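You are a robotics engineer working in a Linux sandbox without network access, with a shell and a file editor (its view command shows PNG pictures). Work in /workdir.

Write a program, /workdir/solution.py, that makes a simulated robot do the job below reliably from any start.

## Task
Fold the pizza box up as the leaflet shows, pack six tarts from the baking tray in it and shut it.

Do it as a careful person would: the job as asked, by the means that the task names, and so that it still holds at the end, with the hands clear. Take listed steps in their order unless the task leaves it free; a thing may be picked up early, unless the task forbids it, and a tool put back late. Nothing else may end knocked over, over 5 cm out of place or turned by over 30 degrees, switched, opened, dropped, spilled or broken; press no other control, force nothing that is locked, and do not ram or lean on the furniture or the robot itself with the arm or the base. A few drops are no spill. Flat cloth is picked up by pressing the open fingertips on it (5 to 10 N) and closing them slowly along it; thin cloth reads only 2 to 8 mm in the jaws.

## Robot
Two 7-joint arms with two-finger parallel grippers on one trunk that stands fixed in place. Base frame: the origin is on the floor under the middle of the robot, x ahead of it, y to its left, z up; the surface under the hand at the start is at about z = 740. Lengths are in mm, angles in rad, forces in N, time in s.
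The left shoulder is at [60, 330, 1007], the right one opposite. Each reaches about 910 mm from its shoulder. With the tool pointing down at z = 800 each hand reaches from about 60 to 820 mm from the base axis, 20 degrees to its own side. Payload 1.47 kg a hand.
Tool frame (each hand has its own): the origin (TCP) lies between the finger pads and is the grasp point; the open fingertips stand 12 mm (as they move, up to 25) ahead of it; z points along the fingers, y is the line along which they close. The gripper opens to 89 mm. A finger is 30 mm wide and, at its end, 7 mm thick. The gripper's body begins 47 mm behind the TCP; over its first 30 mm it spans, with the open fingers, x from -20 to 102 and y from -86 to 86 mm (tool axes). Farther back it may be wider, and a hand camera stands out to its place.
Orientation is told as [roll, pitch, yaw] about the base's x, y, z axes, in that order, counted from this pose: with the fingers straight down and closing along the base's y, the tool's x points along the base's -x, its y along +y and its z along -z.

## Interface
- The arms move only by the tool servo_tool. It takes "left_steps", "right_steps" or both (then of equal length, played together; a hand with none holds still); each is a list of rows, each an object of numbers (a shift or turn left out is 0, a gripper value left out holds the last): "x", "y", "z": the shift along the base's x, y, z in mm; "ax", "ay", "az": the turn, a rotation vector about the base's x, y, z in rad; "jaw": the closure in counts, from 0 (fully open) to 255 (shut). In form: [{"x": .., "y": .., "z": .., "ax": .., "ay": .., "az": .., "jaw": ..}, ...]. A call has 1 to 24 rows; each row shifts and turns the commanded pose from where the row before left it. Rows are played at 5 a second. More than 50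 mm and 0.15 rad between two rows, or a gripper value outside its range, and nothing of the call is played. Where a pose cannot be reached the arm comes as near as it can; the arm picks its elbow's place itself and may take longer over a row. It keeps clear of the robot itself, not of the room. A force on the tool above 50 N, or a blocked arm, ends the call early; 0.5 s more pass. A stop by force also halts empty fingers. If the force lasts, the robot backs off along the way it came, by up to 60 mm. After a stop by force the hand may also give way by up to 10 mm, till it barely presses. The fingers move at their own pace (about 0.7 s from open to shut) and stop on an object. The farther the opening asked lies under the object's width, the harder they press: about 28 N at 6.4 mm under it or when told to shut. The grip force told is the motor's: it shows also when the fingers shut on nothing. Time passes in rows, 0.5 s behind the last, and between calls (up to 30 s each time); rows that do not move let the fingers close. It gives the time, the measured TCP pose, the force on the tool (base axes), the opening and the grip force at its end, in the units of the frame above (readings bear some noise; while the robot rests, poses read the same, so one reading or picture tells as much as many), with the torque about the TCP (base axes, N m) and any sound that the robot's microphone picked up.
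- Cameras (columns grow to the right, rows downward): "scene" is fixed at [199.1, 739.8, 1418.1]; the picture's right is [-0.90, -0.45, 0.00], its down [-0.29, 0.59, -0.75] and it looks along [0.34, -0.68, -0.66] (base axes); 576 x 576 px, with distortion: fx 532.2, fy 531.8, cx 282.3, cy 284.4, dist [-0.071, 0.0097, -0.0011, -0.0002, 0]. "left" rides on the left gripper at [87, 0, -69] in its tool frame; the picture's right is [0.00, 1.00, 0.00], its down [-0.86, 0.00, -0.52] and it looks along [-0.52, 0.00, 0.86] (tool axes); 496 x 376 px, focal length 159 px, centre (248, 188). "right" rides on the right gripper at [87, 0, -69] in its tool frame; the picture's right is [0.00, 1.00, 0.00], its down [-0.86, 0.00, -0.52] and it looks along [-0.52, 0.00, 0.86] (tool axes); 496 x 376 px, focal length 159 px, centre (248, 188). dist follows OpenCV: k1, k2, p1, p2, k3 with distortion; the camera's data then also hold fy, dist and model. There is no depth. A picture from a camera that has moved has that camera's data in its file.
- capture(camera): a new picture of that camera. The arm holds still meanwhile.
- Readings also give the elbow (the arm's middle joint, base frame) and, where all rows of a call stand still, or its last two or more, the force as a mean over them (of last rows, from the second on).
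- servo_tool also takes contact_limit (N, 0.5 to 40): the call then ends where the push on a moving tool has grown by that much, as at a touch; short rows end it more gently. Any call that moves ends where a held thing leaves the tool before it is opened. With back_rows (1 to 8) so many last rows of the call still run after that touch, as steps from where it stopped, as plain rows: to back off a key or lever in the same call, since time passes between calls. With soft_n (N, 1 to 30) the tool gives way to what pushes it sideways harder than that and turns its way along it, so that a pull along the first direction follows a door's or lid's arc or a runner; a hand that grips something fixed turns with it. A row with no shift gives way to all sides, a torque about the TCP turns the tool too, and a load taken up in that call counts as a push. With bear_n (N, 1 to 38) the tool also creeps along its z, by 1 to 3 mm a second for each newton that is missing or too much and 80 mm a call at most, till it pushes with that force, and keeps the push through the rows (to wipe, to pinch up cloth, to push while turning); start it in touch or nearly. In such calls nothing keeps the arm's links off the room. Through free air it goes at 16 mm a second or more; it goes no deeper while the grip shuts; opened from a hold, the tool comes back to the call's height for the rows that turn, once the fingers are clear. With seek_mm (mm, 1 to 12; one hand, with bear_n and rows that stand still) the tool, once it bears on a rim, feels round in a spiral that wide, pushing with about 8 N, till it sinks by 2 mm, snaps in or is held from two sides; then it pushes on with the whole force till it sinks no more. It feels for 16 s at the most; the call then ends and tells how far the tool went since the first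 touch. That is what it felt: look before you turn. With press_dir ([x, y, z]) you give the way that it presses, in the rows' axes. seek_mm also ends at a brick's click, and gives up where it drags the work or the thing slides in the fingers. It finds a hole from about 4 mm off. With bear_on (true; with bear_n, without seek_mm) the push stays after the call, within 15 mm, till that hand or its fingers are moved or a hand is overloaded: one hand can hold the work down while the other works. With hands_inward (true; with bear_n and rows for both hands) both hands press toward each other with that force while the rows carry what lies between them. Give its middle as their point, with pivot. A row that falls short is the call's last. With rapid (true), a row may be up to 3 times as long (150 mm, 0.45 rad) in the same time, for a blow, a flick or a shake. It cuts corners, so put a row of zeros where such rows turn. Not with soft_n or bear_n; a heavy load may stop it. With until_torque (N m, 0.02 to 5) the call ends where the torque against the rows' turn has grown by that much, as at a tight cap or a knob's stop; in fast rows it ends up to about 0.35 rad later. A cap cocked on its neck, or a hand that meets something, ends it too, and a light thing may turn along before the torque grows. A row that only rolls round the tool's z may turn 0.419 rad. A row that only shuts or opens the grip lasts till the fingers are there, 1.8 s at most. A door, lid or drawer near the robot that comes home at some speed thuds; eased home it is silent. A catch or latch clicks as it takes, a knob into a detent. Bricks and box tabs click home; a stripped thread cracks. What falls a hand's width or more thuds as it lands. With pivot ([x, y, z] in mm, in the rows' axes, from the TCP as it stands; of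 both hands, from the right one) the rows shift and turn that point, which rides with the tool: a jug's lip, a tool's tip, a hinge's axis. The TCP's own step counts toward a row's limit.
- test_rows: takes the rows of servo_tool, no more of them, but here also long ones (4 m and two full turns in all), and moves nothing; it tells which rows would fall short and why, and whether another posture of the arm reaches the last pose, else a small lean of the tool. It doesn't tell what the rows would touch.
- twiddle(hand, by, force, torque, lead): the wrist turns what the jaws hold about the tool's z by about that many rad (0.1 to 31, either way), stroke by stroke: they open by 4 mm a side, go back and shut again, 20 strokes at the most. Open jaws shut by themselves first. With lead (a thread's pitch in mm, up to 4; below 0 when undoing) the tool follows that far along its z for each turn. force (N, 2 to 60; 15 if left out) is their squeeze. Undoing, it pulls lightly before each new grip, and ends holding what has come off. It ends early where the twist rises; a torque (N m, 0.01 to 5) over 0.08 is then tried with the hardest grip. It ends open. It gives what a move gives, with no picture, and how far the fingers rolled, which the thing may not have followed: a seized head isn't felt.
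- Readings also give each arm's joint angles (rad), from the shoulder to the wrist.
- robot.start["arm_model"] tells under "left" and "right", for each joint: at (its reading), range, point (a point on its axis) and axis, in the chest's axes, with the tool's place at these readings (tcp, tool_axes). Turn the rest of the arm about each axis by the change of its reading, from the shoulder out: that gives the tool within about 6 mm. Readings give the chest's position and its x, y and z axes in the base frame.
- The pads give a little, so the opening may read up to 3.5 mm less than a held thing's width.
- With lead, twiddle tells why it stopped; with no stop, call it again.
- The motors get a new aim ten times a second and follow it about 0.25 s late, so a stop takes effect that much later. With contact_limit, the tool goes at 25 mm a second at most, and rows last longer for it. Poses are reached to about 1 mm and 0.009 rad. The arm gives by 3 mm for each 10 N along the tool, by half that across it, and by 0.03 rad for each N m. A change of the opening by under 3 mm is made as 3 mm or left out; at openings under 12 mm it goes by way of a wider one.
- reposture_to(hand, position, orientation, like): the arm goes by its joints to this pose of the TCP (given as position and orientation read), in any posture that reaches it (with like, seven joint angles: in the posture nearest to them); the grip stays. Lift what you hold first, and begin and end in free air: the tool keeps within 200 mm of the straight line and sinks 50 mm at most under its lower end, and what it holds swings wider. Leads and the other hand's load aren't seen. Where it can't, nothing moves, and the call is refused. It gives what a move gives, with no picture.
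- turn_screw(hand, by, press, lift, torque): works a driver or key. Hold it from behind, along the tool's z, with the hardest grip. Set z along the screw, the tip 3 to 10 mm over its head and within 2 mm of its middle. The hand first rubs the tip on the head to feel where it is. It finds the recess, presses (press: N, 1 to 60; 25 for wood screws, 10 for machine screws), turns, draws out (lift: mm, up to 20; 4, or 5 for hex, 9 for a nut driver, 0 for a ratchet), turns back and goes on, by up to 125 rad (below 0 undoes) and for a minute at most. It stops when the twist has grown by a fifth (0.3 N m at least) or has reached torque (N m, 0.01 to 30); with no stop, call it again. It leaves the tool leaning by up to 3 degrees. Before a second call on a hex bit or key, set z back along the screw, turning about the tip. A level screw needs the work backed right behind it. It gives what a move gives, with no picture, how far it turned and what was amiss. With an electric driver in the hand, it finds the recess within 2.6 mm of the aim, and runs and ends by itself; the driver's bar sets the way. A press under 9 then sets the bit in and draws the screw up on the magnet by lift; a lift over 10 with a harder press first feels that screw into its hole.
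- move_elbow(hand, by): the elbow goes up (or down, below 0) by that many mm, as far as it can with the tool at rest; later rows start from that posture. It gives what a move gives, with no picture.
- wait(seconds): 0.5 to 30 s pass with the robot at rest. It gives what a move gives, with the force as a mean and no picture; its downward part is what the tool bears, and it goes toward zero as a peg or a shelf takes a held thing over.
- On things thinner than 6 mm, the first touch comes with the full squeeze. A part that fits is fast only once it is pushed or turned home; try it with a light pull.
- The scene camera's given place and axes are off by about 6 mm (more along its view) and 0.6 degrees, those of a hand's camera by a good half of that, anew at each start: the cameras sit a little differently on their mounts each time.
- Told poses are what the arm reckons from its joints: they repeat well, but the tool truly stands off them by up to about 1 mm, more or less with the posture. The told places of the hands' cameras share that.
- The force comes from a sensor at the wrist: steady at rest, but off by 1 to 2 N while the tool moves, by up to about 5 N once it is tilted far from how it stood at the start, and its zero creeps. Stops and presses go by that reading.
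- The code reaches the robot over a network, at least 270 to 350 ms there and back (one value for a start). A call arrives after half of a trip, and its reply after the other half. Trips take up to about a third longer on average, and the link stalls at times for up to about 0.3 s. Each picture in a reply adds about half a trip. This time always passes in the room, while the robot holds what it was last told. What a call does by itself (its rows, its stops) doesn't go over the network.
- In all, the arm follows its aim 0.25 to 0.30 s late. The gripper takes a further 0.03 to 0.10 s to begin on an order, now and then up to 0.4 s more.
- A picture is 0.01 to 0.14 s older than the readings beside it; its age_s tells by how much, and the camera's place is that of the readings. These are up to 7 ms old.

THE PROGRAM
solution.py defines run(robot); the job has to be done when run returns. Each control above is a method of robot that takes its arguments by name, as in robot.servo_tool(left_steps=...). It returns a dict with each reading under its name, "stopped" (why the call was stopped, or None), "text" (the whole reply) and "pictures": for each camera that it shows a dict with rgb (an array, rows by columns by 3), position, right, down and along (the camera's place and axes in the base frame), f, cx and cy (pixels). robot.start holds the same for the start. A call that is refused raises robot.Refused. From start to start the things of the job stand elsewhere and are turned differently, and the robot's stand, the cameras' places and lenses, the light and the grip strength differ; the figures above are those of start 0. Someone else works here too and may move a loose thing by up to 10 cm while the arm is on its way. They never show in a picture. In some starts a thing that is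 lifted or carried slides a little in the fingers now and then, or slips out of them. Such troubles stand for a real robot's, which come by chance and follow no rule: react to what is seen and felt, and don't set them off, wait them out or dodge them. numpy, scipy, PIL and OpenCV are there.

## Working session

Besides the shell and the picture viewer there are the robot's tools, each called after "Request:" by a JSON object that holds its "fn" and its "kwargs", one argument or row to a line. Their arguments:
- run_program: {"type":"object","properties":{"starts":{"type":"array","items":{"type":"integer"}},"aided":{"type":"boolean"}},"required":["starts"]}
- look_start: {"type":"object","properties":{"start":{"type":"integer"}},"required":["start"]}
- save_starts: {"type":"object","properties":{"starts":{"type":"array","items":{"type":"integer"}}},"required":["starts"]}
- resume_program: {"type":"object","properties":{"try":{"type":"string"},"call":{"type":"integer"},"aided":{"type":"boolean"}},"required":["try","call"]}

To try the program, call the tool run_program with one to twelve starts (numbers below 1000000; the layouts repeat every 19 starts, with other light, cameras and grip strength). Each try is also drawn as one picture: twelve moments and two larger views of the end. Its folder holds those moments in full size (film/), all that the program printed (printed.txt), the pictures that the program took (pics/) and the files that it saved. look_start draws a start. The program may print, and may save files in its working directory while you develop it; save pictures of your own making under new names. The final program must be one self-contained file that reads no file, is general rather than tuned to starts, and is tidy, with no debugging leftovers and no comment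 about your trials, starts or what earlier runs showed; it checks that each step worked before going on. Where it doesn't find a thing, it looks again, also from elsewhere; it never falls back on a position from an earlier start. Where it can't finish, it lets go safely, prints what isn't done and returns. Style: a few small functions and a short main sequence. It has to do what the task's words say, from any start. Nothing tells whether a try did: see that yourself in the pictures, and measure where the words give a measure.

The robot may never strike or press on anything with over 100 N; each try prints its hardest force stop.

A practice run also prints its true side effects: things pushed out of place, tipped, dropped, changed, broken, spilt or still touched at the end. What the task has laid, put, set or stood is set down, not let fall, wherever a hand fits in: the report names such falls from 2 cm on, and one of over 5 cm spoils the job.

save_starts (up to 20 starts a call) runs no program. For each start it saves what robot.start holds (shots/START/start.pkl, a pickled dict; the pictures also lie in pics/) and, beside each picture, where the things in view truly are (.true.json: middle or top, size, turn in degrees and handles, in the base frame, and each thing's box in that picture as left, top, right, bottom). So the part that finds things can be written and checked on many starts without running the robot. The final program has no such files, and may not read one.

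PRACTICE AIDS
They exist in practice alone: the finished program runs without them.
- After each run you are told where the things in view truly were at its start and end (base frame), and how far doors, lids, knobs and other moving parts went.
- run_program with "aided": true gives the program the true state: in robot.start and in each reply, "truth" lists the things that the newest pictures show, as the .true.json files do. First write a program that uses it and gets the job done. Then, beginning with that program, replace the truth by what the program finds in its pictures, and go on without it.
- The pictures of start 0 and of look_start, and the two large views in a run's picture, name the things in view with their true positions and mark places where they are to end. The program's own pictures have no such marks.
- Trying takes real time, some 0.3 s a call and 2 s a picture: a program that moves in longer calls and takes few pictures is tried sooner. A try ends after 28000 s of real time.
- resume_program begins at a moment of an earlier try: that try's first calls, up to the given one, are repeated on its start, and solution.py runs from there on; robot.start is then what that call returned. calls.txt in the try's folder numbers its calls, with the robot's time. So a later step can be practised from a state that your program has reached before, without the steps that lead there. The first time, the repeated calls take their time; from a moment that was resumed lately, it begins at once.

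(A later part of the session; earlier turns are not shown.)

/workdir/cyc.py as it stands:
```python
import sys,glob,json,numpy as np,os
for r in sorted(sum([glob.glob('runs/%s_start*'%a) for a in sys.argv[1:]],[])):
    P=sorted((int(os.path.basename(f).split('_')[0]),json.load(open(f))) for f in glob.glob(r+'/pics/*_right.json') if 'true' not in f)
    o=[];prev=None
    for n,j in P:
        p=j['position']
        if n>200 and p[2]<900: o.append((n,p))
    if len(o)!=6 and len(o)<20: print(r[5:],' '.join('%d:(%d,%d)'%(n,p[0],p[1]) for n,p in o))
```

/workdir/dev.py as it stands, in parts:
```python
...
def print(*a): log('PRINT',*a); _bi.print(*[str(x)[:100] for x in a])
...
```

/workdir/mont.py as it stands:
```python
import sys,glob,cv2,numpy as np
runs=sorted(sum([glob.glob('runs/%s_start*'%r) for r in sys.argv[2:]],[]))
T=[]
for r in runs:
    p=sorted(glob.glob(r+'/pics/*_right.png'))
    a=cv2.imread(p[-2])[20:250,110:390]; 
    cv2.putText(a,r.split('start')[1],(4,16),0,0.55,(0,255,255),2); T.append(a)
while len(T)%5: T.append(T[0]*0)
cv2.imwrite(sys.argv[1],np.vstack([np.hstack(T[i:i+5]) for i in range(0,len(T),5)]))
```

View /workdir/m127.png

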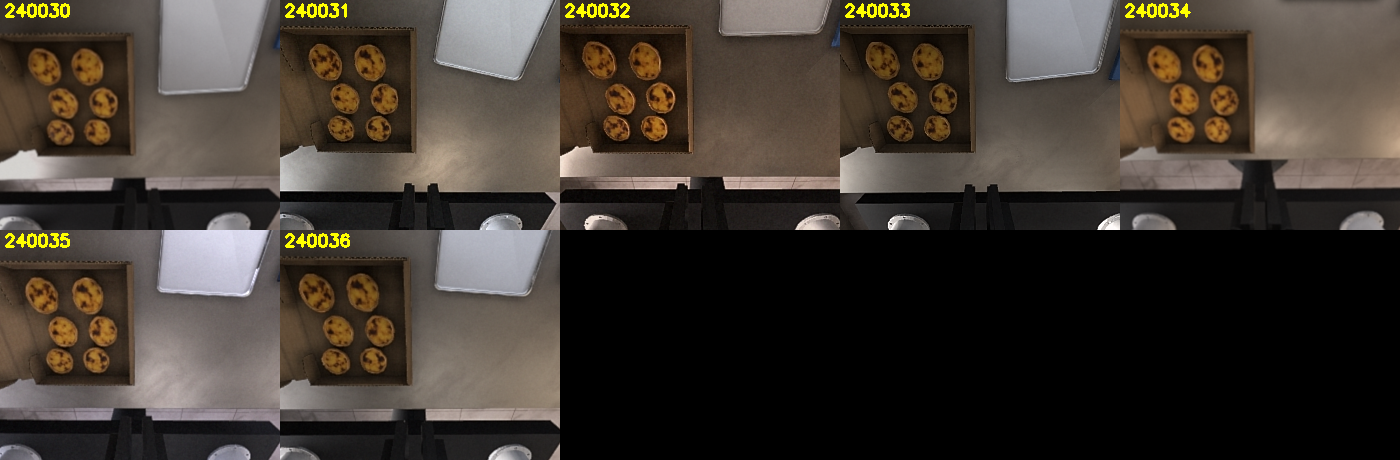

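Request:
{"fn": "run_program", "kwargs": {
  "starts": [240037,240038,240039,240040,240041,240042]
}}

```text
start 240037: the program ran to its end; ended at 1405 s after 603 calls; force stops 6, the hardest at 55 N; side effects: none; picture: runs/128_start240037/film.png
truly, at the start (base frame, mm): pizza box middle [570.0, 161.0, 741.0], turned 29.0 degrees; tart middle [729.0, -85.0, 754.0], turned -30.0 degrees; pizza box inside top [569.0, 163.0, 743.0], turned 29.0 degrees; tart middle [747.0, -166.0, 754.0], turned 27.0 degrees; tart middle [665.0, -184.0, 754.0], turned -87.0 degrees; tart middle [565.0, -121.0, 754.0], turned 102.0 degrees; tart middle [647.0, -103.0, 754.0], turned -144.0 degrees; tart middle [583.0, -202.0, 754.0], turned 159.0 degrees; pizza box left side middle [465.0, 104.0, 741.0], turned to 0.0 degrees (shut 90.0, open 0.0); pizza box left back ear middle [406.0, 213.0, 741.0], turned to 0.0 degrees (shut 90.0, open 0.0); pizza box left front ear middle [526.0, -7.0, 741.0], turned to -0.0 degrees (shut 90.0, open 0.0); pizza box back wall middle [510.0, 271.0, 741.0], turned to -0.0 degrees (shut 90.0, open 0.0); baking tray middle [656.0, -143.0, 744.0], turned 102.0 degrees; pizza box left lid wing middle [356.0, 325.0, 741.0], turned to 0.0 degrees (shut 90.0, open 0.0); rinse arm middle [655.0, -360.0, 762.0], turned 0.0 degrees; pizza box front wall middle [629.0, 52.0, 741.0], turned to -0.0 degrees (shut 90.0, open 0.0)
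truly, at the end (base frame, mm): pizza box middle [434.0, -19.0, 741.0], turned 3.0 degrees; pizza box inside top [434.0, -18.0, 743.0], turned 3.0 degrees; tart middle [375.0, 24.0, 753.0], turned 160.0 degrees; tart middle [381.0, -48.0, 753.0], turned -22.0 degrees; tart middle [440.0, -61.0, 753.0], turned 35.0 degrees; pizza box wall top middle [439.0, -118.0, 787.0], turned to 86.5 degrees (shut 90.0, open 0.0); pizza box front wall middle [439.0, -121.0, 764.0], turned to 89.4 degrees (shut 90.0, open 0.0); pizza box inner wall middle [439.0, -114.0, 765.0], turned to 92.6 degrees (shut 90.0, open 0.0); pizza box lid flap middle [422.0, 194.0, 955.0], turned to 71.9 degrees (shut 90.0, open 0.0); rinse arm middle [655.0, -360.0, 762.0], turned 0.0 degrees; wash nozzle middle [545.0, -515.0, 764.0], turned -90.0 degrees; wash arm middle [655.0, -435.0, 764.0], turned 0.0 degrees; wash nozzle middle [545.0, -565.0, 764.0], turned -90.0 degrees; pizza box left side middle [337.0, -24.0, 764.0], turned to 89.8 degrees (shut 90.0, open 0.0); baking tray middle [668.0, -164.0, 744.0], turned 106.0 degrees; pizza box right side middle [530.0, -14.0, 764.0], turned to 89.0 degrees (shut 90.0, open 0.0)
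truly, parts that move: pizza box left side turns from 90 (shut) to 0 (open) degrees: 0 at the start, 0 to 151.5 on the way, 89.8 at the end; pizza box left back ear turns from 90 (shut) to 0 (open) degrees: 0 at the start, -48.5 to 150.1 on the way, 88.6 at the end; pizza box left front ear turns from 90 (shut) to 0 (open) degrees: -0 at the start, -48.5 to 149.2 on the way, 89.6 at the end; pizza box back wall turns from 90 (shut) to 0 (open) degrees: -0 at the start, -2.4 to 91.4 on the way, 75.4 at the end; pizza box left lid wing turns from 90 (shut) to 0 (open) degrees: 0 at the start, -0.1 to 145 on the way, 85.9 at the end; pizza box front wall turns from 90 (shut) to 0 (open) degrees: -0 at the start, -0 to 90.7 on the way, 89.4 at the end; pizza box lid flap turns from 90 (shut) to 0 (open) degrees: 0 at the start, -2.9 to 125.3 on the way, 71.9 at the end; pizza box right lid wing turns from 90 (shut) to 0 (open) degrees: 0 at the start, 0 to 144.4 on the way, 74.4 at the end
Letting go: a move was stopped: stopped in row 11 (left hand): the force on the tool passed its limit at 53 N (the readings are from after the stop); the commanded pose is now the measured one
Letting go: a move was stopped: stopped in row 12 (left hand): the force on the tool passed its limit at 51 N (the readings are from after the stop); the commanded pose is now the measured one
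Letting go: a move was stopped: stopped in row 24 (left hand): the force on the tool passed its limit at 55 N (the readings are from after the stop); the commanded pose is now the measured one
Letting go: a move was stopped: stopped in row 3 (left hand): the force on the tool passed its limit at 54 N (the readings are from after the stop); the commanded pose is now the measured one
Letting go: a move was stopped: stopped in row 3 (left hand): the force on the tool passed its limit at 53 N (the readings are from after the stop); the commanded pose is now the measured one
Letting go: a move was stopped: stopped in row 24 (left hand): the force on the tool passed its limit at 51 N (the readings are from after the stop); the commanded pose is now the measured one
Not done: shut the lid

start 240038: the program ran to its end; ended at 978 s after 424 calls; force stops 0; side effects: none; picture: runs/128_start240038/film.png
truly, at the start (base frame, mm): pizza box middle [595.0, 336.0, 741.0], turned -16.0 degrees; tart middle [670.0, 33.0, 754.0], turned -38.0 degrees; pizza box inside top [596.0, 338.0, 743.0], turned -16.0 degrees; tart middle [591.0, -56.0, 754.0], turned -95.0 degrees; tart middle [586.0, 27.0, 754.0], turned -152.0 degrees; tart middle [507.0, -61.0, 754.0], turned 151.0 degrees; tart middle [675.0, -50.0, 754.0], turned 19.0 degrees; tart middle [502.0, 22.0, 754.0], turned 94.0 degrees; baking tray middle [589.0, -14.0, 744.0], turned 94.0 degrees; rinse arm middle [605.0, -210.0, 762.0], turned 0.0 degrees; wash arm middle [605.0, -285.0, 764.0], turned 0.0 degrees; pizza box left front ear middle [445.0, 248.0, 741.0], turned to -0.0 degrees (shut 90.0, open 0.0); wash nozzle middle [495.0, -365.0, 764.0], turned -90.0 degrees; pizza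 box wall top middle [553.0, 192.0, 741.0], turned to 0.0 degrees (shut 90.0, open 0.0); pizza box left side middle [481.0, 370.0, 741.0], turned to 0.0 degrees (shut 90.0, open 0.0); pizza box inner wall middle [545.0, 168.0, 741.0], turned to 0.0 degrees (shut 90.0, open 0.0)
truly, at the end (base frame, mm): pizza box middle [437.0, 212.0, 741.0], turned 0.0 degrees; pizza box inside top [437.0, 214.0, 743.0], turned 0.0 degrees; tart middle [384.0, 262.0, 753.0], turned 152.0 degrees; tart middle [381.0, 186.0, 753.0], turned -39.0 degrees; tart middle [437.0, 167.0, 753.0], turned 19.0 degrees; pizza box wall top middle [437.0, 114.0, 786.0], turned to 92.5 degrees (shut 90.0, open 0.0); pizza box front wall middle [437.0, 110.0, 764.0], turned to 89.4 degrees (shut 90.0, open 0.0); pizza box inner wall middle [437.0, 117.0, 764.0], turned to 86.6 degrees (shut 90.0, open 0.0); pizza box lid flap middle [437.0, 122.0, 762.0], turned to 85.4 degrees (shut 90.0, open 0.0); pizza box lid middle [437.0, 219.0, 783.0], turned to 94.3 degrees (shut 90.0, open 0.0); pizza box right front ear middle [505.0, 113.0, 764.0], turned to 89.6 degrees (shut 90.0, open 0.0); pizza box left lid wing middle [345.0, 217.0, 765.0], turned to 87.7 degrees (shut 90.0, open 0.0); pizza box left side middle [341.0, 213.0, 764.0], turned to 90.0 degrees (shut 90.0, open 0.0); pizza box right lid wing middle [530.0, 216.0, 765.0], turned to 87.7 degrees (shut 90.0, open 0.0); pizza box right side middle [534.0, 211.0, 764.0], turned to 90.0 degrees (shut 90.0, open 0.0); pizza box left back ear middle [367.0, 311.0, 764.0], turned to 89.4 degrees (shut 90.0, open 0.0)
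truly, parts that move: pizza box left front ear turns from 90 (shut) to 0 (open) degrees: -0 at the start, -56.8 to 150.6 on the way, 89.6 at the end; pizza box wall top turns from 90 (shut) to 0 (open) degrees: 0 at the start, 0 to 98.5 on the way, 92.5 at the end; pizza box left side turns from 90 (shut) to 0 (open) degrees: 0 at the start, 0 to 153.9 on the way, 90 at the end; pizza box inner wall turns from 90 (shut) to 0 (open) degrees: 0 at the start, 0 to 110.1 on the way, 86.6 at the end; pizza box left back ear turns from 90 (shut) to 0 (open) degrees: 0 at the start, -56.8 to 151.3 on the way, 89.4 at the end; pizza box left lid wing turns from 90 (shut) to 0 (open) degrees: 0 at the start, -0.9 to 145.4 on the way, 87.7 at the end; pizza box back wall turns from 90 (shut) to 0 (open) degrees: -0 at the start, -2.4 to 90.6 on the way, 87.6 at the end; pizza box front wall turns from 90 (shut) to 0 (open) degrees: -0 at the start, -0 to 90.7 on the way, 89.4 at the end
The box is folded, packed with six tarts and shut.

start 240039: the program ran to its end; ended at 876 s after 392 calls; force stops 0; side effects: none; picture: runs/128_start240039/film.png
truly, at the start (base frame, mm): pizza box middle [556.0, 210.0, 741.0], turned -12.0 degrees; tart middle [652.0, -82.0, 754.0], turned -46.0 degrees; pizza box inside top [556.0, 212.0, 743.0], turned -12.0 degrees; tart middle [562.0, -158.0, 754.0], turned -103.0 degrees; tart middle [485.0, -69.0, 754.0], turned 86.0 degrees; tart middle [569.0, -76.0, 754.0], turned -160.0 degrees; tart middle [479.0, -152.0, 754.0], turned 143.0 degrees; tart middle [646.0, -165.0, 754.0], turned 11.0 degrees; rinse arm middle [605.0, -310.0, 762.0], turned 0.0 degrees; wash arm middle [605.0, -385.0, 764.0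], turned 0.0 degrees; wash nozzle middle [495.0, -465.0, 764.0], turned -90.0 degrees; baking tray middle [566.0, -117.0, 744.0], turned 86.0 degrees; wash nozzle middle [495.0, -515.0, 764.0], turned -90.0 degrees; pizza box left side middle [439.0, 234.0, 741.0], turned to 0.0 degrees (shut 90.0, open 0.0); pizza box left front ear middle [414.0, 110.0, 741.0], turned to -0.0 degrees (shut 90.0, open 0.0); sump plate middle [633.0, -590.0, 829.0], turned -90.0 degrees
truly, at the end (base frame, mm): pizza box middle [437.0, 114.0, 741.0], turned 0.0 degrees; tart middle [493.0, 165.0, 753.0], turned 142.0 degrees; pizza box inside top [437.0, 116.0, 743.0], turned 0.0 degrees; tart middle [382.0, 165.0, 753.0], turned 85.0 degrees; pizza box wall top middle [437.0, 16.0, 786.0], turned to 92.2 degrees (shut 90.0, open 0.0); pizza box front wall middle [437.0, 12.0, 764.0], turned to 89.4 degrees (shut 90.0, open 0.0); pizza box inner wall middle [437.0, 19.0, 764.0], turned to 86.9 degrees (shut 90.0, open 0.0); pizza box lid flap middle [437.0, 24.0, 762.0], turned to 85.0 degrees (shut 90.0, open 0.0); pizza box lid middle [437.0, 121.0, 783.0], turned to 94.6 degrees (shut 90.0, open 0.0); pizza box left lid wing middle [344.0, 119.0, 766.0], turned to 87.7 degrees (shut 90.0, open 0.0); pizza box left side middle [341.0, 114.0, 764.0], turned to 90.2 degrees (shut 90.0, open 0.0); pizza box right lid wing middle [530.0, 119.0, 766.0], turned to 87.7 degrees (shut 90.0, open 0.0); pizza box right side middle [533.0, 114.0, 764.0], turned to 90.2 degrees (shut 90.0, open 0.0); pizza box left back ear middle [366.0, 213.0, 764.0], turned to 89.4 degrees (shut 90.0, open 0.0); pizza box back wall middle [437.0, 217.0, 764.0], turned to 87.3 degrees (shut 90.0, open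 0.0); baking tray middle [566.0, -117.0, 744.0], turned 86.0 degrees
truly, parts that move: pizza box left side turns from 90 (shut) to 0 (open) degrees: 0 at the start, 0 to 155.4 on the way, 90.2 at the end; pizza box left front ear turns from 90 (shut) to 0 (open) degrees: -0 at the start, -61.7 to 152.9 on the way, 89.6 at the end; pizza box left lid wing turns from 90 (shut) to 0 (open) degrees: 0 at the start, -2 to 144.8 on the way, 87.7 at the end; pizza box left back ear turns from 90 (shut) to 0 (open) degrees: 0 at the start, -61.7 to 149.1 on the way, 89.4 at the end; pizza box lid turns from 90 (shut) to 0 (open) degrees: 0 at the start, -1.4 to 94.6 on the way, 94.6 at the end; pizza box lid flap turns from 90 (shut) to 0 (open) degrees: 0 at the start, -1.7 to 114 on the way, 85 at the end; pizza box inner wall turns from 90 (shut) to 0 (open) degrees: 0 at the start, 0 to 109.6 on the way, 86.9 at the end; pizza box wall top turns from 90 (shut) to 0 (open) degrees: 0 at the start, 0 to 98.5 on the way, 92.2 at the end
The box is folded, packed with six tarts and shut.

start 240040: the program ran to its end; ended at 1295 s after 540 calls; force stops 6, the hardest at 53 N; side effects: none; picture: runs/128_start240040/film.png
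truly, at the start (base frame, mm): pizza box middle [558.0, 257.0, 741.0], turned 8.0 degrees; tart middle [664.0, -35.0, 754.0], turned -159.0 degrees; pizza box inside top [558.0, 259.0, 743.0], turned 8.0 degrees; tart middle [660.0, -118.0, 754.0], turned -102.0 degrees; tart middle [748.0, -39.0, 754.0], turned -45.0 degrees; tart middle [580.0, -31.0, 754.0], turned 87.0 degrees; tart middle [744.0, -122.0, 754.0], turned 12.0 degrees; tart middle [576.0, -114.0, 754.0], turned 144.0 degrees; pizza box left side middle [440.0, 240.0, 741.0], turned to 0.0 degrees (shut 90.0, open 0.0); pizza box left front ear middle [457.0, 115.0, 741.0], turned to -0.0 degrees (shut 90.0, open 0.0); pizza box left back ear middle [423.0, 363.0, 741.0], turned to 0.0 degrees (shut 90.0, open 0.0); pizza box front wall middle [575.0, 134.0, 741.0], turned to -0.0 degrees (shut 90.0, open 0.0); pizza box wall top middle [579.0, 108.0, 741.0], turned to 0.0 degrees (shut 90.0, open 0.0); pizza box inner wall middle [582.0, 83.0, 741.0], turned to 0.0 degrees (shut 90.0, open 0.0); pizza box back wall middle [541.0, 380.0, 741.0], turned to -0.0 degrees (shut 90.0, open 0.0); rinse arm middle [655.0, -260.0, 762.0], turned 0.0 degrees
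truly, at the end (base frame, mm): pizza box middle [431.0, 5.0, 741.0], turned -1.0 degrees; pizza box inside top [431.0, 7.0, 743.0], turned -1.0 degrees; tart middle [375.0, 64.0, 753.0], turned 88.0 degrees; tart middle [376.0, -20.0, 753.0], turned 8.0 degrees; tart middle [432.0, -39.0, 753.0], turned -46.0 degrees; wash nozzle middle [545.0, -415.0, 764.0], turned -90.0 degrees; pizza box wall top middle [429.0, -94.0, 787.0], turned to 88.5 degrees (shut 90.0, open 0.0); pizza box lid flap middle [435.0, 214.0, 954.0], turned to 80.9 degrees (shut 90.0, open 0.0); wash nozzle middle [545.0, -465.0, 764.0], turned -90.0 degrees; pizza box front wall middle [429.0, -97.0, 764.0], turned to 89.3 degrees (shut 90.0, open 0.0); pizza box inner wall middle [429.0, -90.0, 765.0], turned to 90.6 degrees (shut 90.0, open 0.0); wash arm middle [655.0, -335.0, 764.0], turned 0.0 degrees; rinse arm middle [655.0, -260.0, 762.0], turned 0.0 degrees; pizza box lid middle [435.0, 184.0, 857.0], turned to 21.5 degrees (shut 90.0, open 0.0); pizza box left lid wing middle [341.0, 172.0, 868.0], turned to 85.3 degrees (shut 90.0, open 0.0); pizza box right lid wing middle [531.0, 169.0, 868.0], turned to 74.4 degrees (shut 90.0, open 0.0)
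truly, parts that move: pizza box left side turns from 90 (shut) to 0 (open) degrees: 0 at the start, 0 to 152.1 on the way, 89.7 at the end; pizza box left front ear turns from 90 (shut) to 0 (open) degrees: -0 at the start, -50.6 to 151 on the way, 89.6 at the end; pizza box left back ear turns from 90 (shut) to 0 (open) degrees: 0 at the start, -50.6 to 149.4 on the way, 88.5 at the end; pizza box front wall turns from 90 (shut) to 0 (open) degrees: -0 at the start, -0 to 90.7 on the way, 89.3 at the end; pizza box wall top turns from 90 (shut) to 0 (open) degrees: 0 at the start, 0 to 98.5 on the way, 88.5 at the end; pizza box inner wall turns from 90 (shut) to 0 (open) degrees: 0 at the start, 0 to 109.4 on the way, 90.6 at the end; pizza box back wall turns from 90 (shut) to 0 (open) degrees: -0 at the start, -2.4 to 90.8 on the way, 74.7 at the end; pizza box left lid wing turns from 90 (shut) to 0 (open) degrees: 0 at the start, -1.2 to 143.7 on the way, 85.3 at the end
Letting go: a move was stopped: stopped in row 6 (left hand): the force on the tool passed its limit at 51 N (the readings are from after the stop); the commanded pose is now the measured one
Letting go: a move was stopped: stopped in row 24 (left hand): the force on the tool passed its limit at 51 N (the readings are from after the stop); the commanded pose is now the measured one
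Letting go: a move was stopped: stopped in row 24 (left hand): the force on the tool passed its limit at 52 N (the readings are from after the stop); the commanded pose is now the measured one
Letting go: a move was stopped: stopped in row 24 (left hand): the force on the tool passed its limit at 51 N (the readings are from after the stop); the commanded pose is now the measured one
Letting go: a move was stopped: stopped in row 24 (left hand): the force on the tool passed its limit at 51 N (the readings are from after the stop); the commanded pose is now the measured one
Letting go: a move was stopped: stopped in row 24 (left hand): the force on the tool passed its limit at 53 N (the readings are from after the stop); the commanded pose is now the measured one
Not done: shut the lid

start 240041: the program ran to its end; ended at 941 s after 423 calls; force stops 0; side effects: none; picture: runs/128_start240041/film.png
truly, at the start (base frame, mm): pizza box middle [558.0, 186.0, 741.0], turned -12.0 degrees; tart middle [500.0, -64.0, 754.0], turned 85.0 degrees; pizza box inside top [558.0, 188.0, 743.0], turned -12.0 degrees; tart middle [583.0, -72.0, 754.0], turned -161.0 degrees; tart middle [492.0, -147.0, 754.0], turned 142.0 degrees; tart middle [667.0, -80.0, 754.0], turned -47.0 degrees; tart middle [659.0, -162.0, 754.0], turned 10.0 degrees; tart middle [575.0, -154.0, 754.0], turned -104.0 degrees; baking tray middle [579.0, -113.0, 744.0], turned 85.0 degrees; pizza box left side middle [441.0, 212.0, 741.0], turned to 0.0 degrees (shut 90.0, open 0.0); pizza box left front ear middle [414.0, 88.0, 741.0], turned to -0.0 degrees (shut 90.0, open 0.0); rinse arm middle [605.0, -310.0, 762.0], turned 0.0 degrees; pizza box inner wall middle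 [520.0, 15.0, 741.0], turned to 0.0 degrees (shut 90.0, open 0.0); pizza box left back ear middle [468.0, 333.0, 741.0], turned to 0.0 degrees (shut 90.0, open 0.0); pizza box wall top middle [525.0, 40.0, 741.0], turned to 0.0 degrees (shut 90.0, open 0.0); pizza box front wall middle [531.0, 65.0, 741.0], turned to -0.0 degrees (shut 90.0, open 0.0)
truly, at the end (base frame, mm): pizza box middle [438.0, 122.0, 741.0], turned 0.0 degrees; tart middle [494.0, 174.0, 753.0], turned 137.0 degrees; pizza box inside top [438.0, 124.0, 743.0], turned 0.0 degrees; tart middle [384.0, 174.0, 753.0], turned 84.0 degrees; pizza box wall top middle [438.0, 24.0, 786.0], turned to 92.1 degrees (shut 90.0, open 0.0); pizza box front wall middle [438.0, 20.0, 764.0], turned to 89.4 degrees (shut 90.0, open 0.0); pizza box inner wall middle [438.0, 28.0, 764.0], turned to 87.0 degrees (shut 90.0, open 0.0); pizza box lid flap middle [438.0, 32.0, 762.0], turned to 85.0 degrees (shut 90.0, open 0.0); pizza box lid middle [438.0, 129.0, 783.0], turned to 94.6 degrees (shut 90.0, open 0.0); pizza box right front ear middle [506.0, 24.0, 764.0], turned to 89.6 degrees (shut 90.0, open 0.0); pizza box left lid wing middle [346.0, 127.0, 766.0], turned to 87.7 degrees (shut 90.0, open 0.0); pizza box left side middle [342.0, 122.0, 764.0], turned to 90.0 degrees (shut 90.0, open 0.0); pizza box right lid wing middle [531.0, 127.0, 766.0], turned to 87.7 degrees (shut 90.0, open 0.0); pizza box right side middle [535.0, 122.0, 764.0], turned to 90.0 degrees (shut 90.0, open 0.0); pizza box left back ear middle [367.0, 221.0, 764.0], turned to 89.4 degrees (shut 90.0, open 0.0); pizza box back wall middle [439.0, 225.0, 764.0], turned to 87.3 degrees (shut 90.0, open 0.0)
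truly, parts that move: pizza box left side turns from 90 (shut) to 0 (open) degrees: 0 at the start, 0 to 152.2 on the way, 90 at the end; pizza box left front ear turns from 90 (shut) to 0 (open) degrees: -0 at the start, -50.8 to 151.3 on the way, 89.6 at the end; pizza box inner wall turns from 90 (shut) to 0 (open) degrees: 0 at the start, 0 to 110 on the way, 87 at the end; pizza box left back ear turns from 90 (shut) to 0 (open) degrees: 0 at the start, -50.7 to 151.8 on the way, 89.4 at the end; pizza box wall top turns from 90 (shut) to 0 (open) degrees: 0 at the start, 0 to 98.5 on the way, 92.1 at the end; pizza box front wall turns from 90 (shut) to 0 (open) degrees: -0 at the start, -0 to 90.7 on the way, 89.4 at the end; pizza box left lid wing turns from 90 (shut) to 0 (open) degrees: 0 at the start, -1.2 to 144.8 on the way, 87.7 at the end; pizza box lid flap turns from 90 (shut) to 0 (open) degrees: 0 at the start, -1.6 to 113.9 on the way, 85 at the end
The box is folded, packed with six tarts and shut.

start 240042: the program ran to its end; ended at 919 s after 412 calls; force stops 0; side effects: none; picture: runs/128_start240042/film.png
truly, at the start (base frame, mm): pizza box middle [562.0, 205.0, 741.0], turned -23.0 degrees; tart middle [611.0, -82.0, 754.0], turned -154.0 degrees; pizza box inside top [562.0, 206.0, 743.0], turned -23.0 degrees; tart middle [614.0, -165.0, 754.0], turned -97.0 degrees; tart middle [530.0, -168.0, 754.0], turned 149.0 degrees; tart middle [695.0, -79.0, 754.0], turned -40.0 degrees; tart middle [528.0, -85.0, 754.0], turned 92.0 degrees; tart middle [698.0, -162.0, 754.0], turned 17.0 degrees; rinse arm middle [605.0, -310.0, 762.0], turned 0.0 degrees; wash arm middle [605.0, -385.0, 764.0], turned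 0.0 degrees; pizza box left front ear middle [403.0, 134.0, 741.0], turned to -0.0 degrees (shut 90.0, open 0.0); baking tray middle [613.0, -123.0, 744.0], turned 92.0 degrees; pizza box left side middle [452.0, 251.0, 741.0], turned to 0.0 degrees (shut 90.0, open 0.0); pizza box front wall middle [513.0, 90.0, 741.0], turned to -0.0 degrees (shut 90.0, open 0.0); pizza box wall top middle [503.0, 66.0, 741.0], turned to 0.0 degrees (shut 90.0, open 0.0); pizza box inner wall middle [493.0, 43.0, 741.0], turned to 0.0 degrees (shut 90.0, open 0.0)
truly, at the end (base frame, mm): pizza box middle [438.0, 104.0, 741.0], turned 0.0 degrees; tart middle [493.0, 155.0, 753.0], turned 92.0 degrees; pizza box inside top [438.0, 106.0, 743.0], turned 0.0 degrees; tart middle [383.0, 154.0, 753.0], turned 149.0 degrees; pizza box wall top middle [438.0, 6.0, 786.0], turned to 92.4 degrees (shut 90.0, open 0.0); pizza box front wall middle [438.0, 3.0, 764.0], turned to 89.4 degrees (shut 90.0, open 0.0); pizza box inner wall middle [438.0, 10.0, 764.0], turned to 86.7 degrees (shut 90.0, open 0.0); pizza box lid flap middle [438.0, 14.0, 762.0], turned to 85.0 degrees (shut 90.0, open 0.0); pizza box lid middle [438.0, 111.0, 783.0], turned to 94.6 degrees (shut 90.0, open 0.0); pizza box right front ear middle [505.0, 6.0, 764.0], turned to 89.6 degrees (shut 90.0, open 0.0); pizza box left lid wing middle [345.0, 109.0, 766.0], turned to 87.7 degrees (shut 90.0, open 0.0); pizza box left side middle [341.0, 104.0, 764.0], turned to 90.0 degrees (shut 90.0, open 0.0); pizza box right lid wing middle [530.0, 109.0, 766.0], turned to 87.7 degrees (shut 90.0, open 0.0); pizza box right side middle [534.0, 104.0, 764.0], turned to 90.0 degrees (shut 90.0, open 0.0); pizza box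 left back ear middle [367.0, 203.0, 764.0], turned to 89.4 degrees (shut 90.0, open 0.0); pizza box back wall middle [438.0, 207.0, 764.0], turned to 87.3 degrees (shut 90.0, open 0.0)
truly, parts that move: pizza box left front ear turns from 90 (shut) to 0 (open) degrees: -0 at the start, -51 to 151.8 on the way, 89.6 at the end; pizza box left side turns from 90 (shut) to 0 (open) degrees: 0 at the start, -0.1 to 152.2 on the way, 90 at the end; pizza box front wall turns from 90 (shut) to 0 (open) degrees: -0 at the start, -0 to 90.7 on the way, 89.4 at the end; pizza box wall top turns from 90 (shut) to 0 (open) degrees: 0 at the start, 0 to 98.5 on the way, 92.4 at the end; pizza box inner wall turns from 90 (shut) to 0 (open) degrees: 0 at the start, 0 to 109.4 on the way, 86.7 at the end; pizza box left lid wing turns from 90 (shut) to 0 (open) degrees: 0 at the start, -1.1 to 144.5 on the way, 87.7 at the end; pizza box left back ear turns from 90 (shut) to 0 (open) degrees: 0 at the start, -51 to 152.8 on the way, 89.4 at the end; pizza box lid turns from 90 (shut) to 0 (open) degrees: 0 at the start, -1.4 to 94.6 on the way, 94.6 at the end
The box is folded, packed with six tarts and shut.
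```

```bash
cd /workdir && python3 mont.py m128.png 128; python3 cyc.py 128; cmp solution.py clean_v4.py && echo same
```

```text
128_start240037 353:(654,-120) 376:(671,-201) 388:(687,-176) 413:(736,-103) 436:(753,-183) 458:(804,-83) 482:(823,-165)
128_start240038 304:(542,21) 327:(593,-62) 351:(674,26) 375:(679,-55) 387:(605,-58) 410:(744,33) 434:(763,-51)
same
```

View /workdir/m128.png

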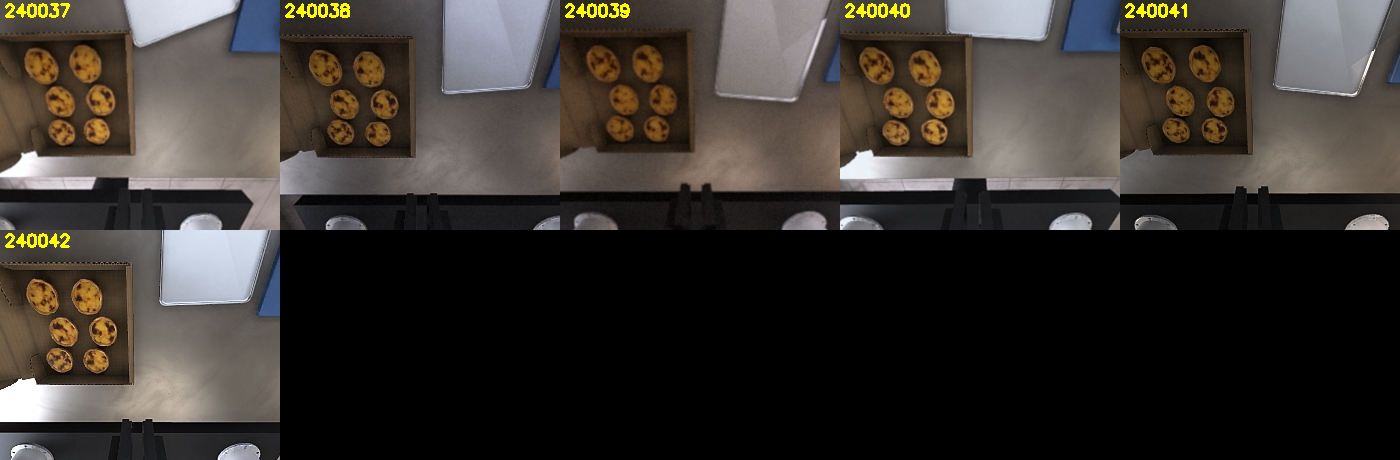

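View /workdir/runs/127_start240034/film.png

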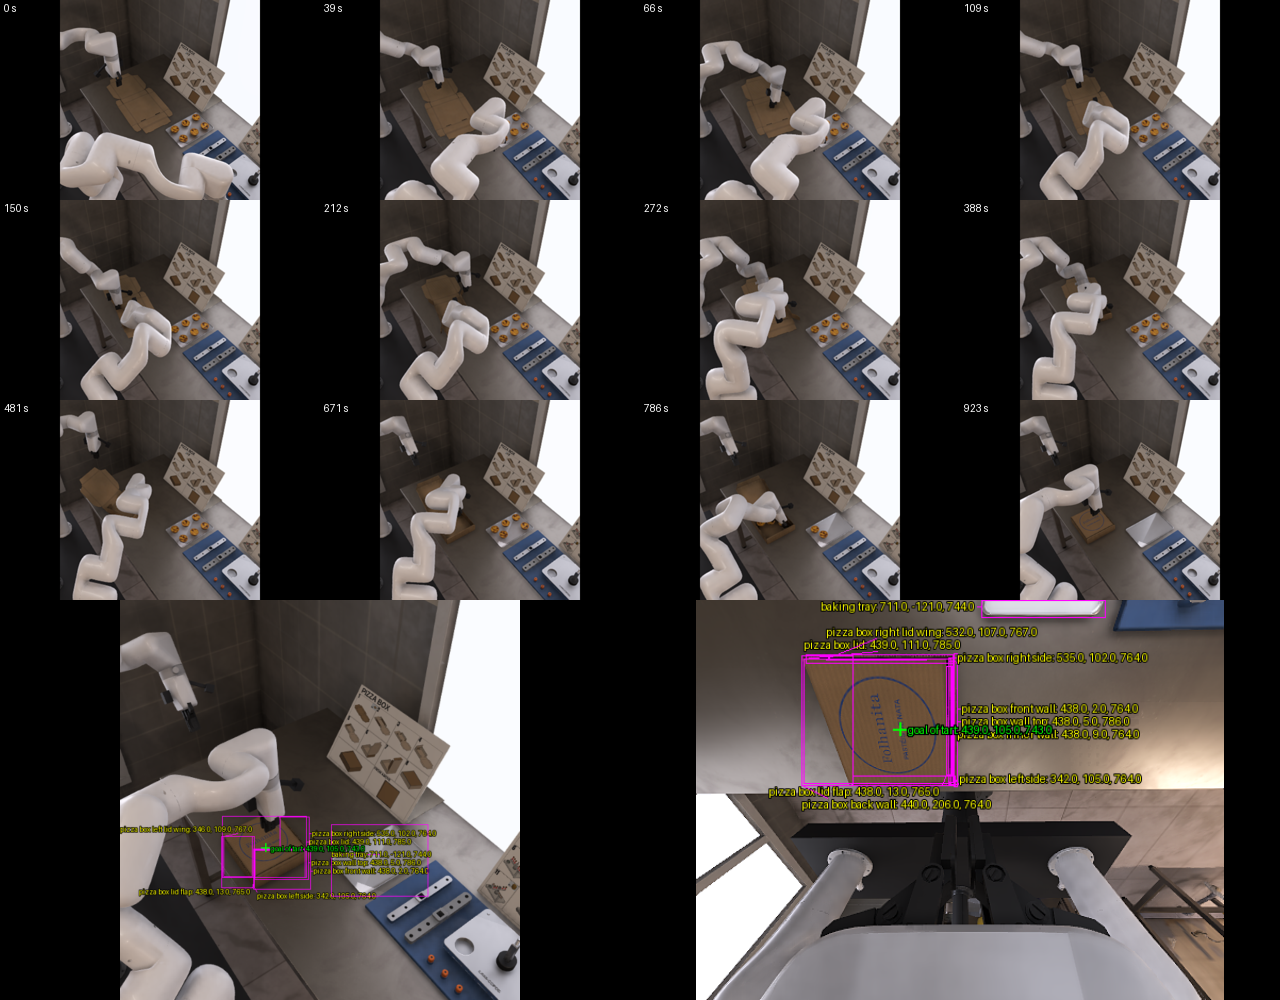

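```bash
cd /workdir && for s in 240037 240040; do echo $s; grep -n "reposture" runs/128_start$s/calls.txt | awk '{printf "%s ",$1}' | sed 's/[0-9]*://g'; echo; grep capture runs/128_start$s/calls.txt | awk '$1>150{printf "%s ",$1}'; echo; ls runs/128_start$s/pics | grep png | awk -F_ '$1>150' | sed 's/.png//;s/_left/L/;s/_right/R/' | tr '\n' ' '; echo; done; cat mont.py
```

```text
240037
2 3 215 245 260 275 471 472 518 519 535 536 560 561 585 586 602 603 
152 159 161 167 169 176 178 217 223 244 248 259 263 274 278 288 295 296 298 300 302 304 317 318 320 322 324 326 329 330 332 334 336 338 353 354 356 358 360 362 375 376 378 380 382 384 397 398 400 402 404 406 420 421 423 425 427 429 443 444 446 474 494 521 538 563 588 
156L 158L 167L 172L 179R 186R 188R 196R 198R 205R 207R 215R 217R 259R 266L 288L 293L 305L 309L 321L 325L 336L 343R 344R 347R 349R 351R 353R 366R 367R 369R 371R 374R 376R 379R 380R 382R 384R 386R 388R 404R 405R 407R 409R 411R 413R 426R 427R 430R 432R 434R 436R 449R 450R 452R 454R 456R 458R 473R 474R 476R 478R 480R 482R 497R 498R 500R 529R 550R 578R 596R 622R 648R 
240040
2 3 182 212 227 242 414 415 431 432 468 469 485 486 502 503 539 540 
184 190 211 215 226 230 241 245 255 262 263 265 267 269 271 285 286 288 290 292 294 308 309 311 313 315 317 330 331 333 335 337 339 352 353 355 357 359 361 374 375 377 379 381 383 396 397 399 417 434 454 471 488 505 525 
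156L 163R 171R 173R 181R 183R 225R 232L 254L 259L 271L 275L 288L 292L 303L 310R 311R 313R 315R 317R 319R 334R 335R 337R 339R 341R 343R 358R 359R 361R 363R 365R 367R 381R 382R 384R 386R 388R 390R 404R 405R 407R 409R 411R 413R 427R 428R 430R 432R 434R 436R 449R 450R 452R 471R 489R 510R 528R 546R 564R 584R 
import sys,glob,cv2,numpy as np
runs=sorted(sum([glob.glob('runs/%s_start*'%r) for r in sys.argv[2:]],[]))
T=[]
for r in runs:
    p=sorted(glob.glob(r+'/pics/*_right.png'))
    a=cv2.imread(p[-2])[20:250,110:390]; 
    cv2.putText(a,r.split('start')[1],(4,16),0,0.55,(0,255,255),2); T.append(a)
while len(T)%5: T.append(T[0]*0)
cv2.imwrite(sys.argv[1],np.vstack([np.hstack(T[i:i+5]) for i in range(0,len(T),5)]))
```

```bash
cd /workdir && cat > tp.py <<'E'
def run(robot):
    L=open('log.txt','w'); A={}
    for c in ('right','left','scene'):
        r=robot.capture(camera=c)
        for t in r.get('truth',[]):
            if 'now' in t: A[t['name'][10:]]=t['now']
            if t['name'] in('pizza box','baking tray'): A[t['name']]=(t['centre'],t['yaw'])
    print(A,file=L,flush=True)
E
cp tp.py solution.py
```

```text
(no output)
```

Request:
{"fn": "resume_program", "kwargs": {
  "try": "128_start240040",
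  "call": 399,
  "aided": true
}}

```text
start 240040: the program ran to its end; ended at 911 s after 3 calls; force stops 0; side effects: none; picture: runs/129_start240040/film.png
truly, at the start (base frame, mm): pizza box middle [558.0, 257.0, 741.0], turned 8.0 degrees; tart middle [664.0, -35.0, 754.0], turned -159.0 degrees; pizza box inside top [558.0, 259.0, 743.0], turned 8.0 degrees; tart middle [660.0, -118.0, 754.0], turned -102.0 degrees; tart middle [748.0, -39.0, 754.0], turned -45.0 degrees; tart middle [580.0, -31.0, 754.0], turned 87.0 degrees; tart middle [744.0, -122.0, 754.0], turned 12.0 degrees; tart middle [576.0, -114.0, 754.0], turned 144.0 degrees; pizza box left side middle [440.0, 240.0, 741.0], turned to 0.0 degrees (shut 90.0, open 0.0); pizza box left front ear middle [457.0, 115.0, 741.0], turned to -0.0 degrees (shut 90.0, open 0.0); pizza box left back ear middle [423.0, 363.0, 741.0], turned to 0.0 degrees (shut 90.0, open 0.0); pizza box front wall middle [575.0, 134.0, 741.0], turned to -0.0 degrees (shut 90.0, open 0.0); pizza box wall top middle [579.0, 108.0, 741.0], turned to 0.0 degrees (shut 90.0, open 0.0); pizza box inner wall middle [582.0, 83.0, 741.0], turned to 0.0 degrees (shut 90.0, open 0.0); pizza box back wall middle [541.0, 380.0, 741.0], turned to -0.0 degrees (shut 90.0, open 0.0); rinse arm middle [655.0, -260.0, 762.0], turned 0.0 degrees
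truly, at the end (base frame, mm): pizza box middle [436.0, 154.0, 741.0], turned 0.0 degrees; tart middle [493.0, 204.0, 753.0], turned 144.0 degrees; pizza box inside top [436.0, 156.0, 743.0], turned 0.0 degrees; tart middle [380.0, 203.0, 753.0], turned 87.0 degrees; tart middle [436.0, 183.0, 753.0], turned -101.0 degrees; tart middle [491.0, 128.0, 753.0], turned -159.0 degrees; tart middle [382.0, 128.0, 753.0], turned 12.0 degrees; tart middle [437.0, 109.0, 753.0], turned -45.0 degrees; pizza box lid flap middle [437.0, 446.0, 899.0], turned to 60.2 degrees (shut 90.0, open 0.0); pizza box wall top middle [436.0, 55.0, 786.0], turned to 92.4 degrees (shut 90.0, open 0.0); pizza box front wall middle [436.0, 52.0, 764.0], turned to 89.4 degrees (shut 90.0, open 0.0); pizza box inner wall middle [436.0, 59.0, 764.0], turned to 86.7 degrees (shut 90.0, open 0.0); pizza box left lid wing middle [344.0, 363.0, 839.0], turned to 85.2 degrees (shut 90.0, open 0.0); pizza box lid middle [437.0, 371.0, 823.0], turned to 5.9 degrees (shut 90.0, open 0.0); pizza box right lid wing middle [531.0, 363.0, 839.0], turned to 84.7 degrees (shut 90.0, open 0.0); pizza box left side middle [340.0, 154.0, 764.0], turned to 90.2 degrees (shut 90.0, open 0.0)
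truly, parts that move: pizza box left side turns from 90 (shut) to 0 (open) degrees: 0 at the start, 0 to 152.1 on the way, 90.2 at the end; pizza box left front ear turns from 90 (shut) to 0 (open) degrees: -0 at the start, -50.6 to 151 on the way, 89.6 at the end; pizza box left back ear turns from 90 (shut) to 0 (open) degrees: 0 at the start, -50.6 to 149.4 on the way, 86.8 at the end; pizza box front wall turns from 90 (shut) to 0 (open) degrees: -0 at the start, -0 to 90.7 on the way, 89.4 at the end; pizza box wall top turns from 90 (shut) to 0 (open) degrees: 0 at the start, 0 to 98.5 on the way, 92.4 at the end; pizza box inner wall turns from 90 (shut) to 0 (open) degrees: 0 at the start, 0 to 109.4 on the way, 86.7 at the end; pizza box back wall turns from 90 (shut) to 0 (open) degrees: -0 at the start, -2.4 to 31.2 on the way, 31.2 at the end; pizza box left lid wing turns from 90 (shut) to 0 (open) degrees: 0 at the start, -1.2 to 143.7 on the way, 85.2 at the end
```

```bash
cd /workdir && cat src/*.py > solution.py; cat runs/129*/log.txt; sed -n '399,416p' runs/128_start240040/calls.txt | awk '{printf "%s:%s:%s ",$1,$2,substr($4,1,4)}'
```

```text
{'pizza box': ([436.0, 154.0, 741.0], 0.0), 'lid flap': 60.2, 'wall top': 92.4, 'left front ear': 89.6, 'front wall': 89.4, 'inner wall': 86.7, 'left lid wing': 85.2, 'lid': 5.9, 'right front ear': 89.6, 'right lid wing': 84.7, 'left side': 90.2}
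399:908.8:capt 400:915.0:serv 401:920.4:serv 402:921.8:serv 403:924.0:serv 404:929.8:serv 405:932.1:serv 406:933.9:serv 407:936.1:serv 408:937.5:wait 409:939.0:wait 410:940.3:wait 411:941.6:wait 412:943.4:serv 413:946.1:serv 414:948.6:repo 415:951.1:repo 416:954.0:serv 
```

```bash
cd /workdir && sed -n 1,75p src/b_model.py; for r in runs/117*; do grep -h "wing" $r/log.txt | grep MEAS | sed -E "s/.*\('wing', (-?1)\)=([-0-9]+).*/\1:\2/" | tr '\n' ' '; sed -n '/STEP 8/,$p' $r/log.txt | grep -E "^[0-9]+ +L" | sed -E 's/^[0-9]+ +L [-0-9,]+ F([-0-9,]+).*/\1/' | tr '\n' ' '; echo; done
```

```text
# ----------------------------------------------------------------------------------------- the box

CARD = 2.7               # thickness
HALF_U, HALF_V = 96.5, 101.5          # the creases round the bottom panel
SIDE_EDGE, EAR_CREASE = 142.0, 98.5
TOP_CREASE, INNER_CREASE, FRONT_EDGE = -146.4, -153.4, -197.0
LID_CREASE, WING_CREASE, FLAP_CREASE, FLAP_EDGE = 146.9, 91.4, 340.0, 378.0
RIM = 47.8               # height of the finished front wall
TART, TART_TOP = 52.0, 23.0           # a tart's width, and its rim's height over the table
NEAR, FAR = -1, 1        # the signs of u
FRONT, BACK = -1, 1      # the signs of v


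class Panel(NamedTuple):
    parent: object
    crease: tuple        # a point of the crease, on the flat blank
    axis: tuple          # the panel folds up about this direction
    outline: list


def strip(start, end, half, half_at_end=None):
    far = half_at_end or half
    return [(-half, start), (half, start), (far, end), (-far, end)]


def blank_panels():
    panels = {
        "bottom": Panel(None, (0, 0), (1, 0), strip(-HALF_V, HALF_V, HALF_U)),
        "front": Panel("bottom", (0, -HALF_V), (-1, 0), strip(-HALF_V, TOP_CREASE, 97.5)),
        "top": Panel("front", (0, TOP_CREASE), (-1, 0), strip(TOP_CREASE, INNER_CREASE, 94.5)),
        "inner": Panel("top", (0, INNER_CREASE), (-1, 0), strip(INNER_CREASE, FRONT_EDGE, 94, 91.5)),
        "back": Panel("bottom", (0, HALF_V), (1, 0), strip(HALF_V, LID_CREASE, 97)),
        "lid": Panel("back", (0, LID_CREASE), (1, 0), strip(LID_CREASE, FLAP_CREASE, 92.5)),
        "flap": Panel("lid", (0, FLAP_CREASE), (1, 0), strip(FLAP_CREASE, FLAP_EDGE, 88, 76))}
    side = [(HALF_U, -EAR_CREASE), (SIDE_EDGE, -EAR_CREASE), (SIDE_EDGE, EAR_CREASE),
            (HALF_U, EAR_CREASE)]
    wing = [(91.4, 153.5), (98.5, 154), (106.4, 159), (115.4, 169), (122.4, 180), (129.6, 193.5),
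            (129.6, 320.5), (91.4, 334)]
    tab = [(37, FRONT_EDGE), (38.5, -200), (69.5, -200), (71, FRONT_EDGE)]
    for su in (NEAR, FAR):
        for name, parent, crease, outline in (("side", "bottom", HALF_U, side),
                                              ("wing", "lid", WING_CREASE, wing),
                                              ("tab", "inner", 0, tab)):
            panels[name, su] = Panel(parent, (su * crease, 0), (0, -su),
                                     [(su * u, v) for u, v in outline])
        for sv, end in ((FRONT, 157.2), (BACK, 151.8)):
            ear = [(100, EAR_CREASE), (140.4, EAR_CREASE), (140.4, end - 19), (130.5, end), (100, end)]
            panels["ear", su, sv] = Panel(("side", su), (0, sv * EAR_CREASE), (sv, 0),
                                          [(su * u, sv * v) for u, v in ear])
    return panels


PANELS = blank_panels()


@dataclass(frozen=True)
class Box:
    """Where the box is, how far it is tipped over its front edge, and its creases' angles."""
    x: float
    y: float
    yaw: float
    tilt: float = 0.0
    folds: dict = field(default_factory=dict)

    def folded(self, folds):
        return replace(self, folds={**self.folds, **folds})

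    def fold(self, name):
        return self.folds.get(name, 0.0)

    def loose(self, others=()):
        """The creases that have been bent and are not locked, and these others."""
        locked = ("front", "top", "inner", "side") if self.fold("inner") > 80 else ()
1:-2 1:82 -1:-2 -1:82 -1,-1,0 0,-1,2 0,-1,2 -1,0,2 1,0,2 0,0,1 0,2,4 0,2,4 -2,3,8 0,-1,0 0,-2,2 0,-1,0 -0,-1,0 
1:-0 1:82 -1:0 -1:81 1,1,0 1,1,1 1,1,2 1,1,1 0,2,1 1,1,1 0,2,2 -1,4,5 -1,4,7 1,2,0 1,1,2 1,1,-1 1,1,0 
1:2 1:82 -1:-1 -1:82 0,0,0 0,0,1 0,0,1 0,0,2 2,0,2 -1,1,2 1,2,3 0,2,6 -1,3,7 0,2,4 -1,0,3 0,0,0 0,0,0 
1:1 1:82 -1:-2 -1:82 0,0,0 0,0,1 0,1,1 0,0,1 0,1,1 -0,2,1 -2,3,4 -1,4,5 -2,5,8 0,2,1 0,1,3 0,0,-1 0,0,-1 
```

```bash
cd /workdir && grep "=== STEP 5" runs/117_start240016/log.txt && ./mk "KEEP=False" "RESUME=('117_start240016',5)" "STOP=6" "SHOWQ=True" "BENDS=(BENDS[0]._replace(top=152,rest=90,dwell=8),BENDS[1]._replace(dwell=30),BENDS[2])"
```

```text
=== STEP 5 fold the wings and the flap call 209
```

Request:
{"fn": "resume_program", "kwargs": {
  "try": "117_start240016",
  "call": 209,
  "aided": true
}}

```text
start 240016: the program ran to its end; ended at 662 s after 44 calls; force stops 0; side effects: pizza box front is still touched; pizza box inner is still touched; picture: runs/130_start240016/film.png
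truly, at the start (base frame, mm): pizza box middle [637.0, 188.0, 741.0], turned -27.0 degrees; tart middle [541.0, -202.0, 754.0], turned 144.0 degrees; pizza box inside top [638.0, 190.0, 743.0], turned -27.0 degrees; tart middle [624.0, -206.0, 754.0], turned -102.0 degrees; tart middle [708.0, -210.0, 754.0], turned 12.0 degrees; tart middle [545.0, -119.0, 754.0], turned 87.0 degrees; tart middle [628.0, -123.0, 754.0], turned -159.0 degrees; tart middle [712.0, -127.0, 754.0], turned -45.0 degrees; pizza box left front ear middle [474.0, 129.0, 741.0], turned to -0.0 degrees (shut 90.0, open 0.0); pizza box wall top middle [569.0, 54.0, 741.0], turned to 0.0 degrees (shut 90.0, open 0.0); pizza box inner wall middle [557.0, 32.0, 741.0], turned to 0.0 degrees (shut 90.0, open 0.0); pizza box front wall middle [581.0, 77.0, 741.0], turned to -0.0 degrees (shut 90.0, open 0.0); pizza box left side middle [531.0, 242.0, 741.0], turned to 0.0 degrees (shut 90.0, open 0.0); pizza box right front ear middle [685.0, 21.0, 741.0], turned to -0.0 degrees (shut 90.0, open 0.0); pizza box left back ear middle [588.0, 352.0, 741.0], turned to 0.0 degrees (shut 90.0, open 0.0); baking tray middle [626.0, -164.0, 744.0], turned 87.0 degrees
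truly, at the end (base frame, mm): pizza box middle [492.0, 249.0, 742.0], turned 25.0 degrees; tart middle [541.0, -202.0, 754.0], turned 144.0 degrees; pizza box inside top [492.0, 251.0, 743.0], turned 25.0 degrees; tart middle [708.0, -210.0, 754.0], turned 12.0 degrees; tart middle [545.0, -119.0, 754.0], turned 87.0 degrees; tart middle [712.0, -127.0, 754.0], turned -45.0 degrees; pizza box wall top middle [533.0, 160.0, 787.0], turned to 94.3 degrees (shut 90.0, open 0.0); pizza box front wall middle [535.0, 157.0, 764.0], turned to 89.5 degrees (shut 90.0, open 0.0); pizza box inner wall middle [532.0, 162.0, 764.0], turned to 86.3 degrees (shut 90.0, open 0.0); pizza box right front ear middle [595.0, 188.0, 764.0], turned to 89.6 degrees (shut 90.0, open 0.0); pizza box right side middle [580.0, 289.0, 764.0], turned to 90.1 degrees (shut 90.0, open 0.0); pizza box left side middle [405.0, 209.0, 764.0], turned to 90.2 degrees (shut 90.0, open 0.0); pizza box left lid wing middle [319.0, 404.0, 835.0], turned to 86.7 degrees (shut 90.0, open 0.0); pizza box right back ear middle [516.0, 368.0, 764.0], turned to 89.8 degrees (shut 90.0, open 0.0); pizza box left back ear middle [387.0, 309.0, 764.0], turned to 88.8 degrees (shut 90.0, open 0.0); pizza box lid flap middle [368.0, 521.0, 891.0], turned to 60.0 degrees (shut 90.0, open 0.0)
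truly, parts that move: pizza box left front ear turns from 90 (shut) to 0 (open) degrees: -0 at the start, -54.5 to 150.7 on the way, 89.6 at the end; pizza box wall top turns from 90 (shut) to 0 (open) degrees: 0 at the start, 0 to 98.5 on the way, 94.3 at the end; pizza box inner wall turns from 90 (shut) to 0 (open) degrees: 0 at the start, 0 to 98.9 on the way, 86.3 at the end; pizza box front wall turns from 90 (shut) to 0 (open) degrees: -0 at the start, -0 to 90.7 on the way, 89.5 at the end; pizza box left side turns from 90 (shut) to 0 (open) degrees: 0 at the start, 0 to 153.2 on the way, 90.2 at the end; pizza box right front ear turns from 90 (shut) to 0 (open) degrees: -0 at the start, -73.2 to 152.4 on the way, 89.6 at the end; pizza box left back ear turns from 90 (shut) to 0 (open) degrees: 0 at the start, -54.4 to 152.1 on the way, 88.8 at the end; pizza box left lid wing turns from 90 (shut) to 0 (open) degrees: 0 at the start, 0 to 145.3 on the way, 86.7 at the end
```

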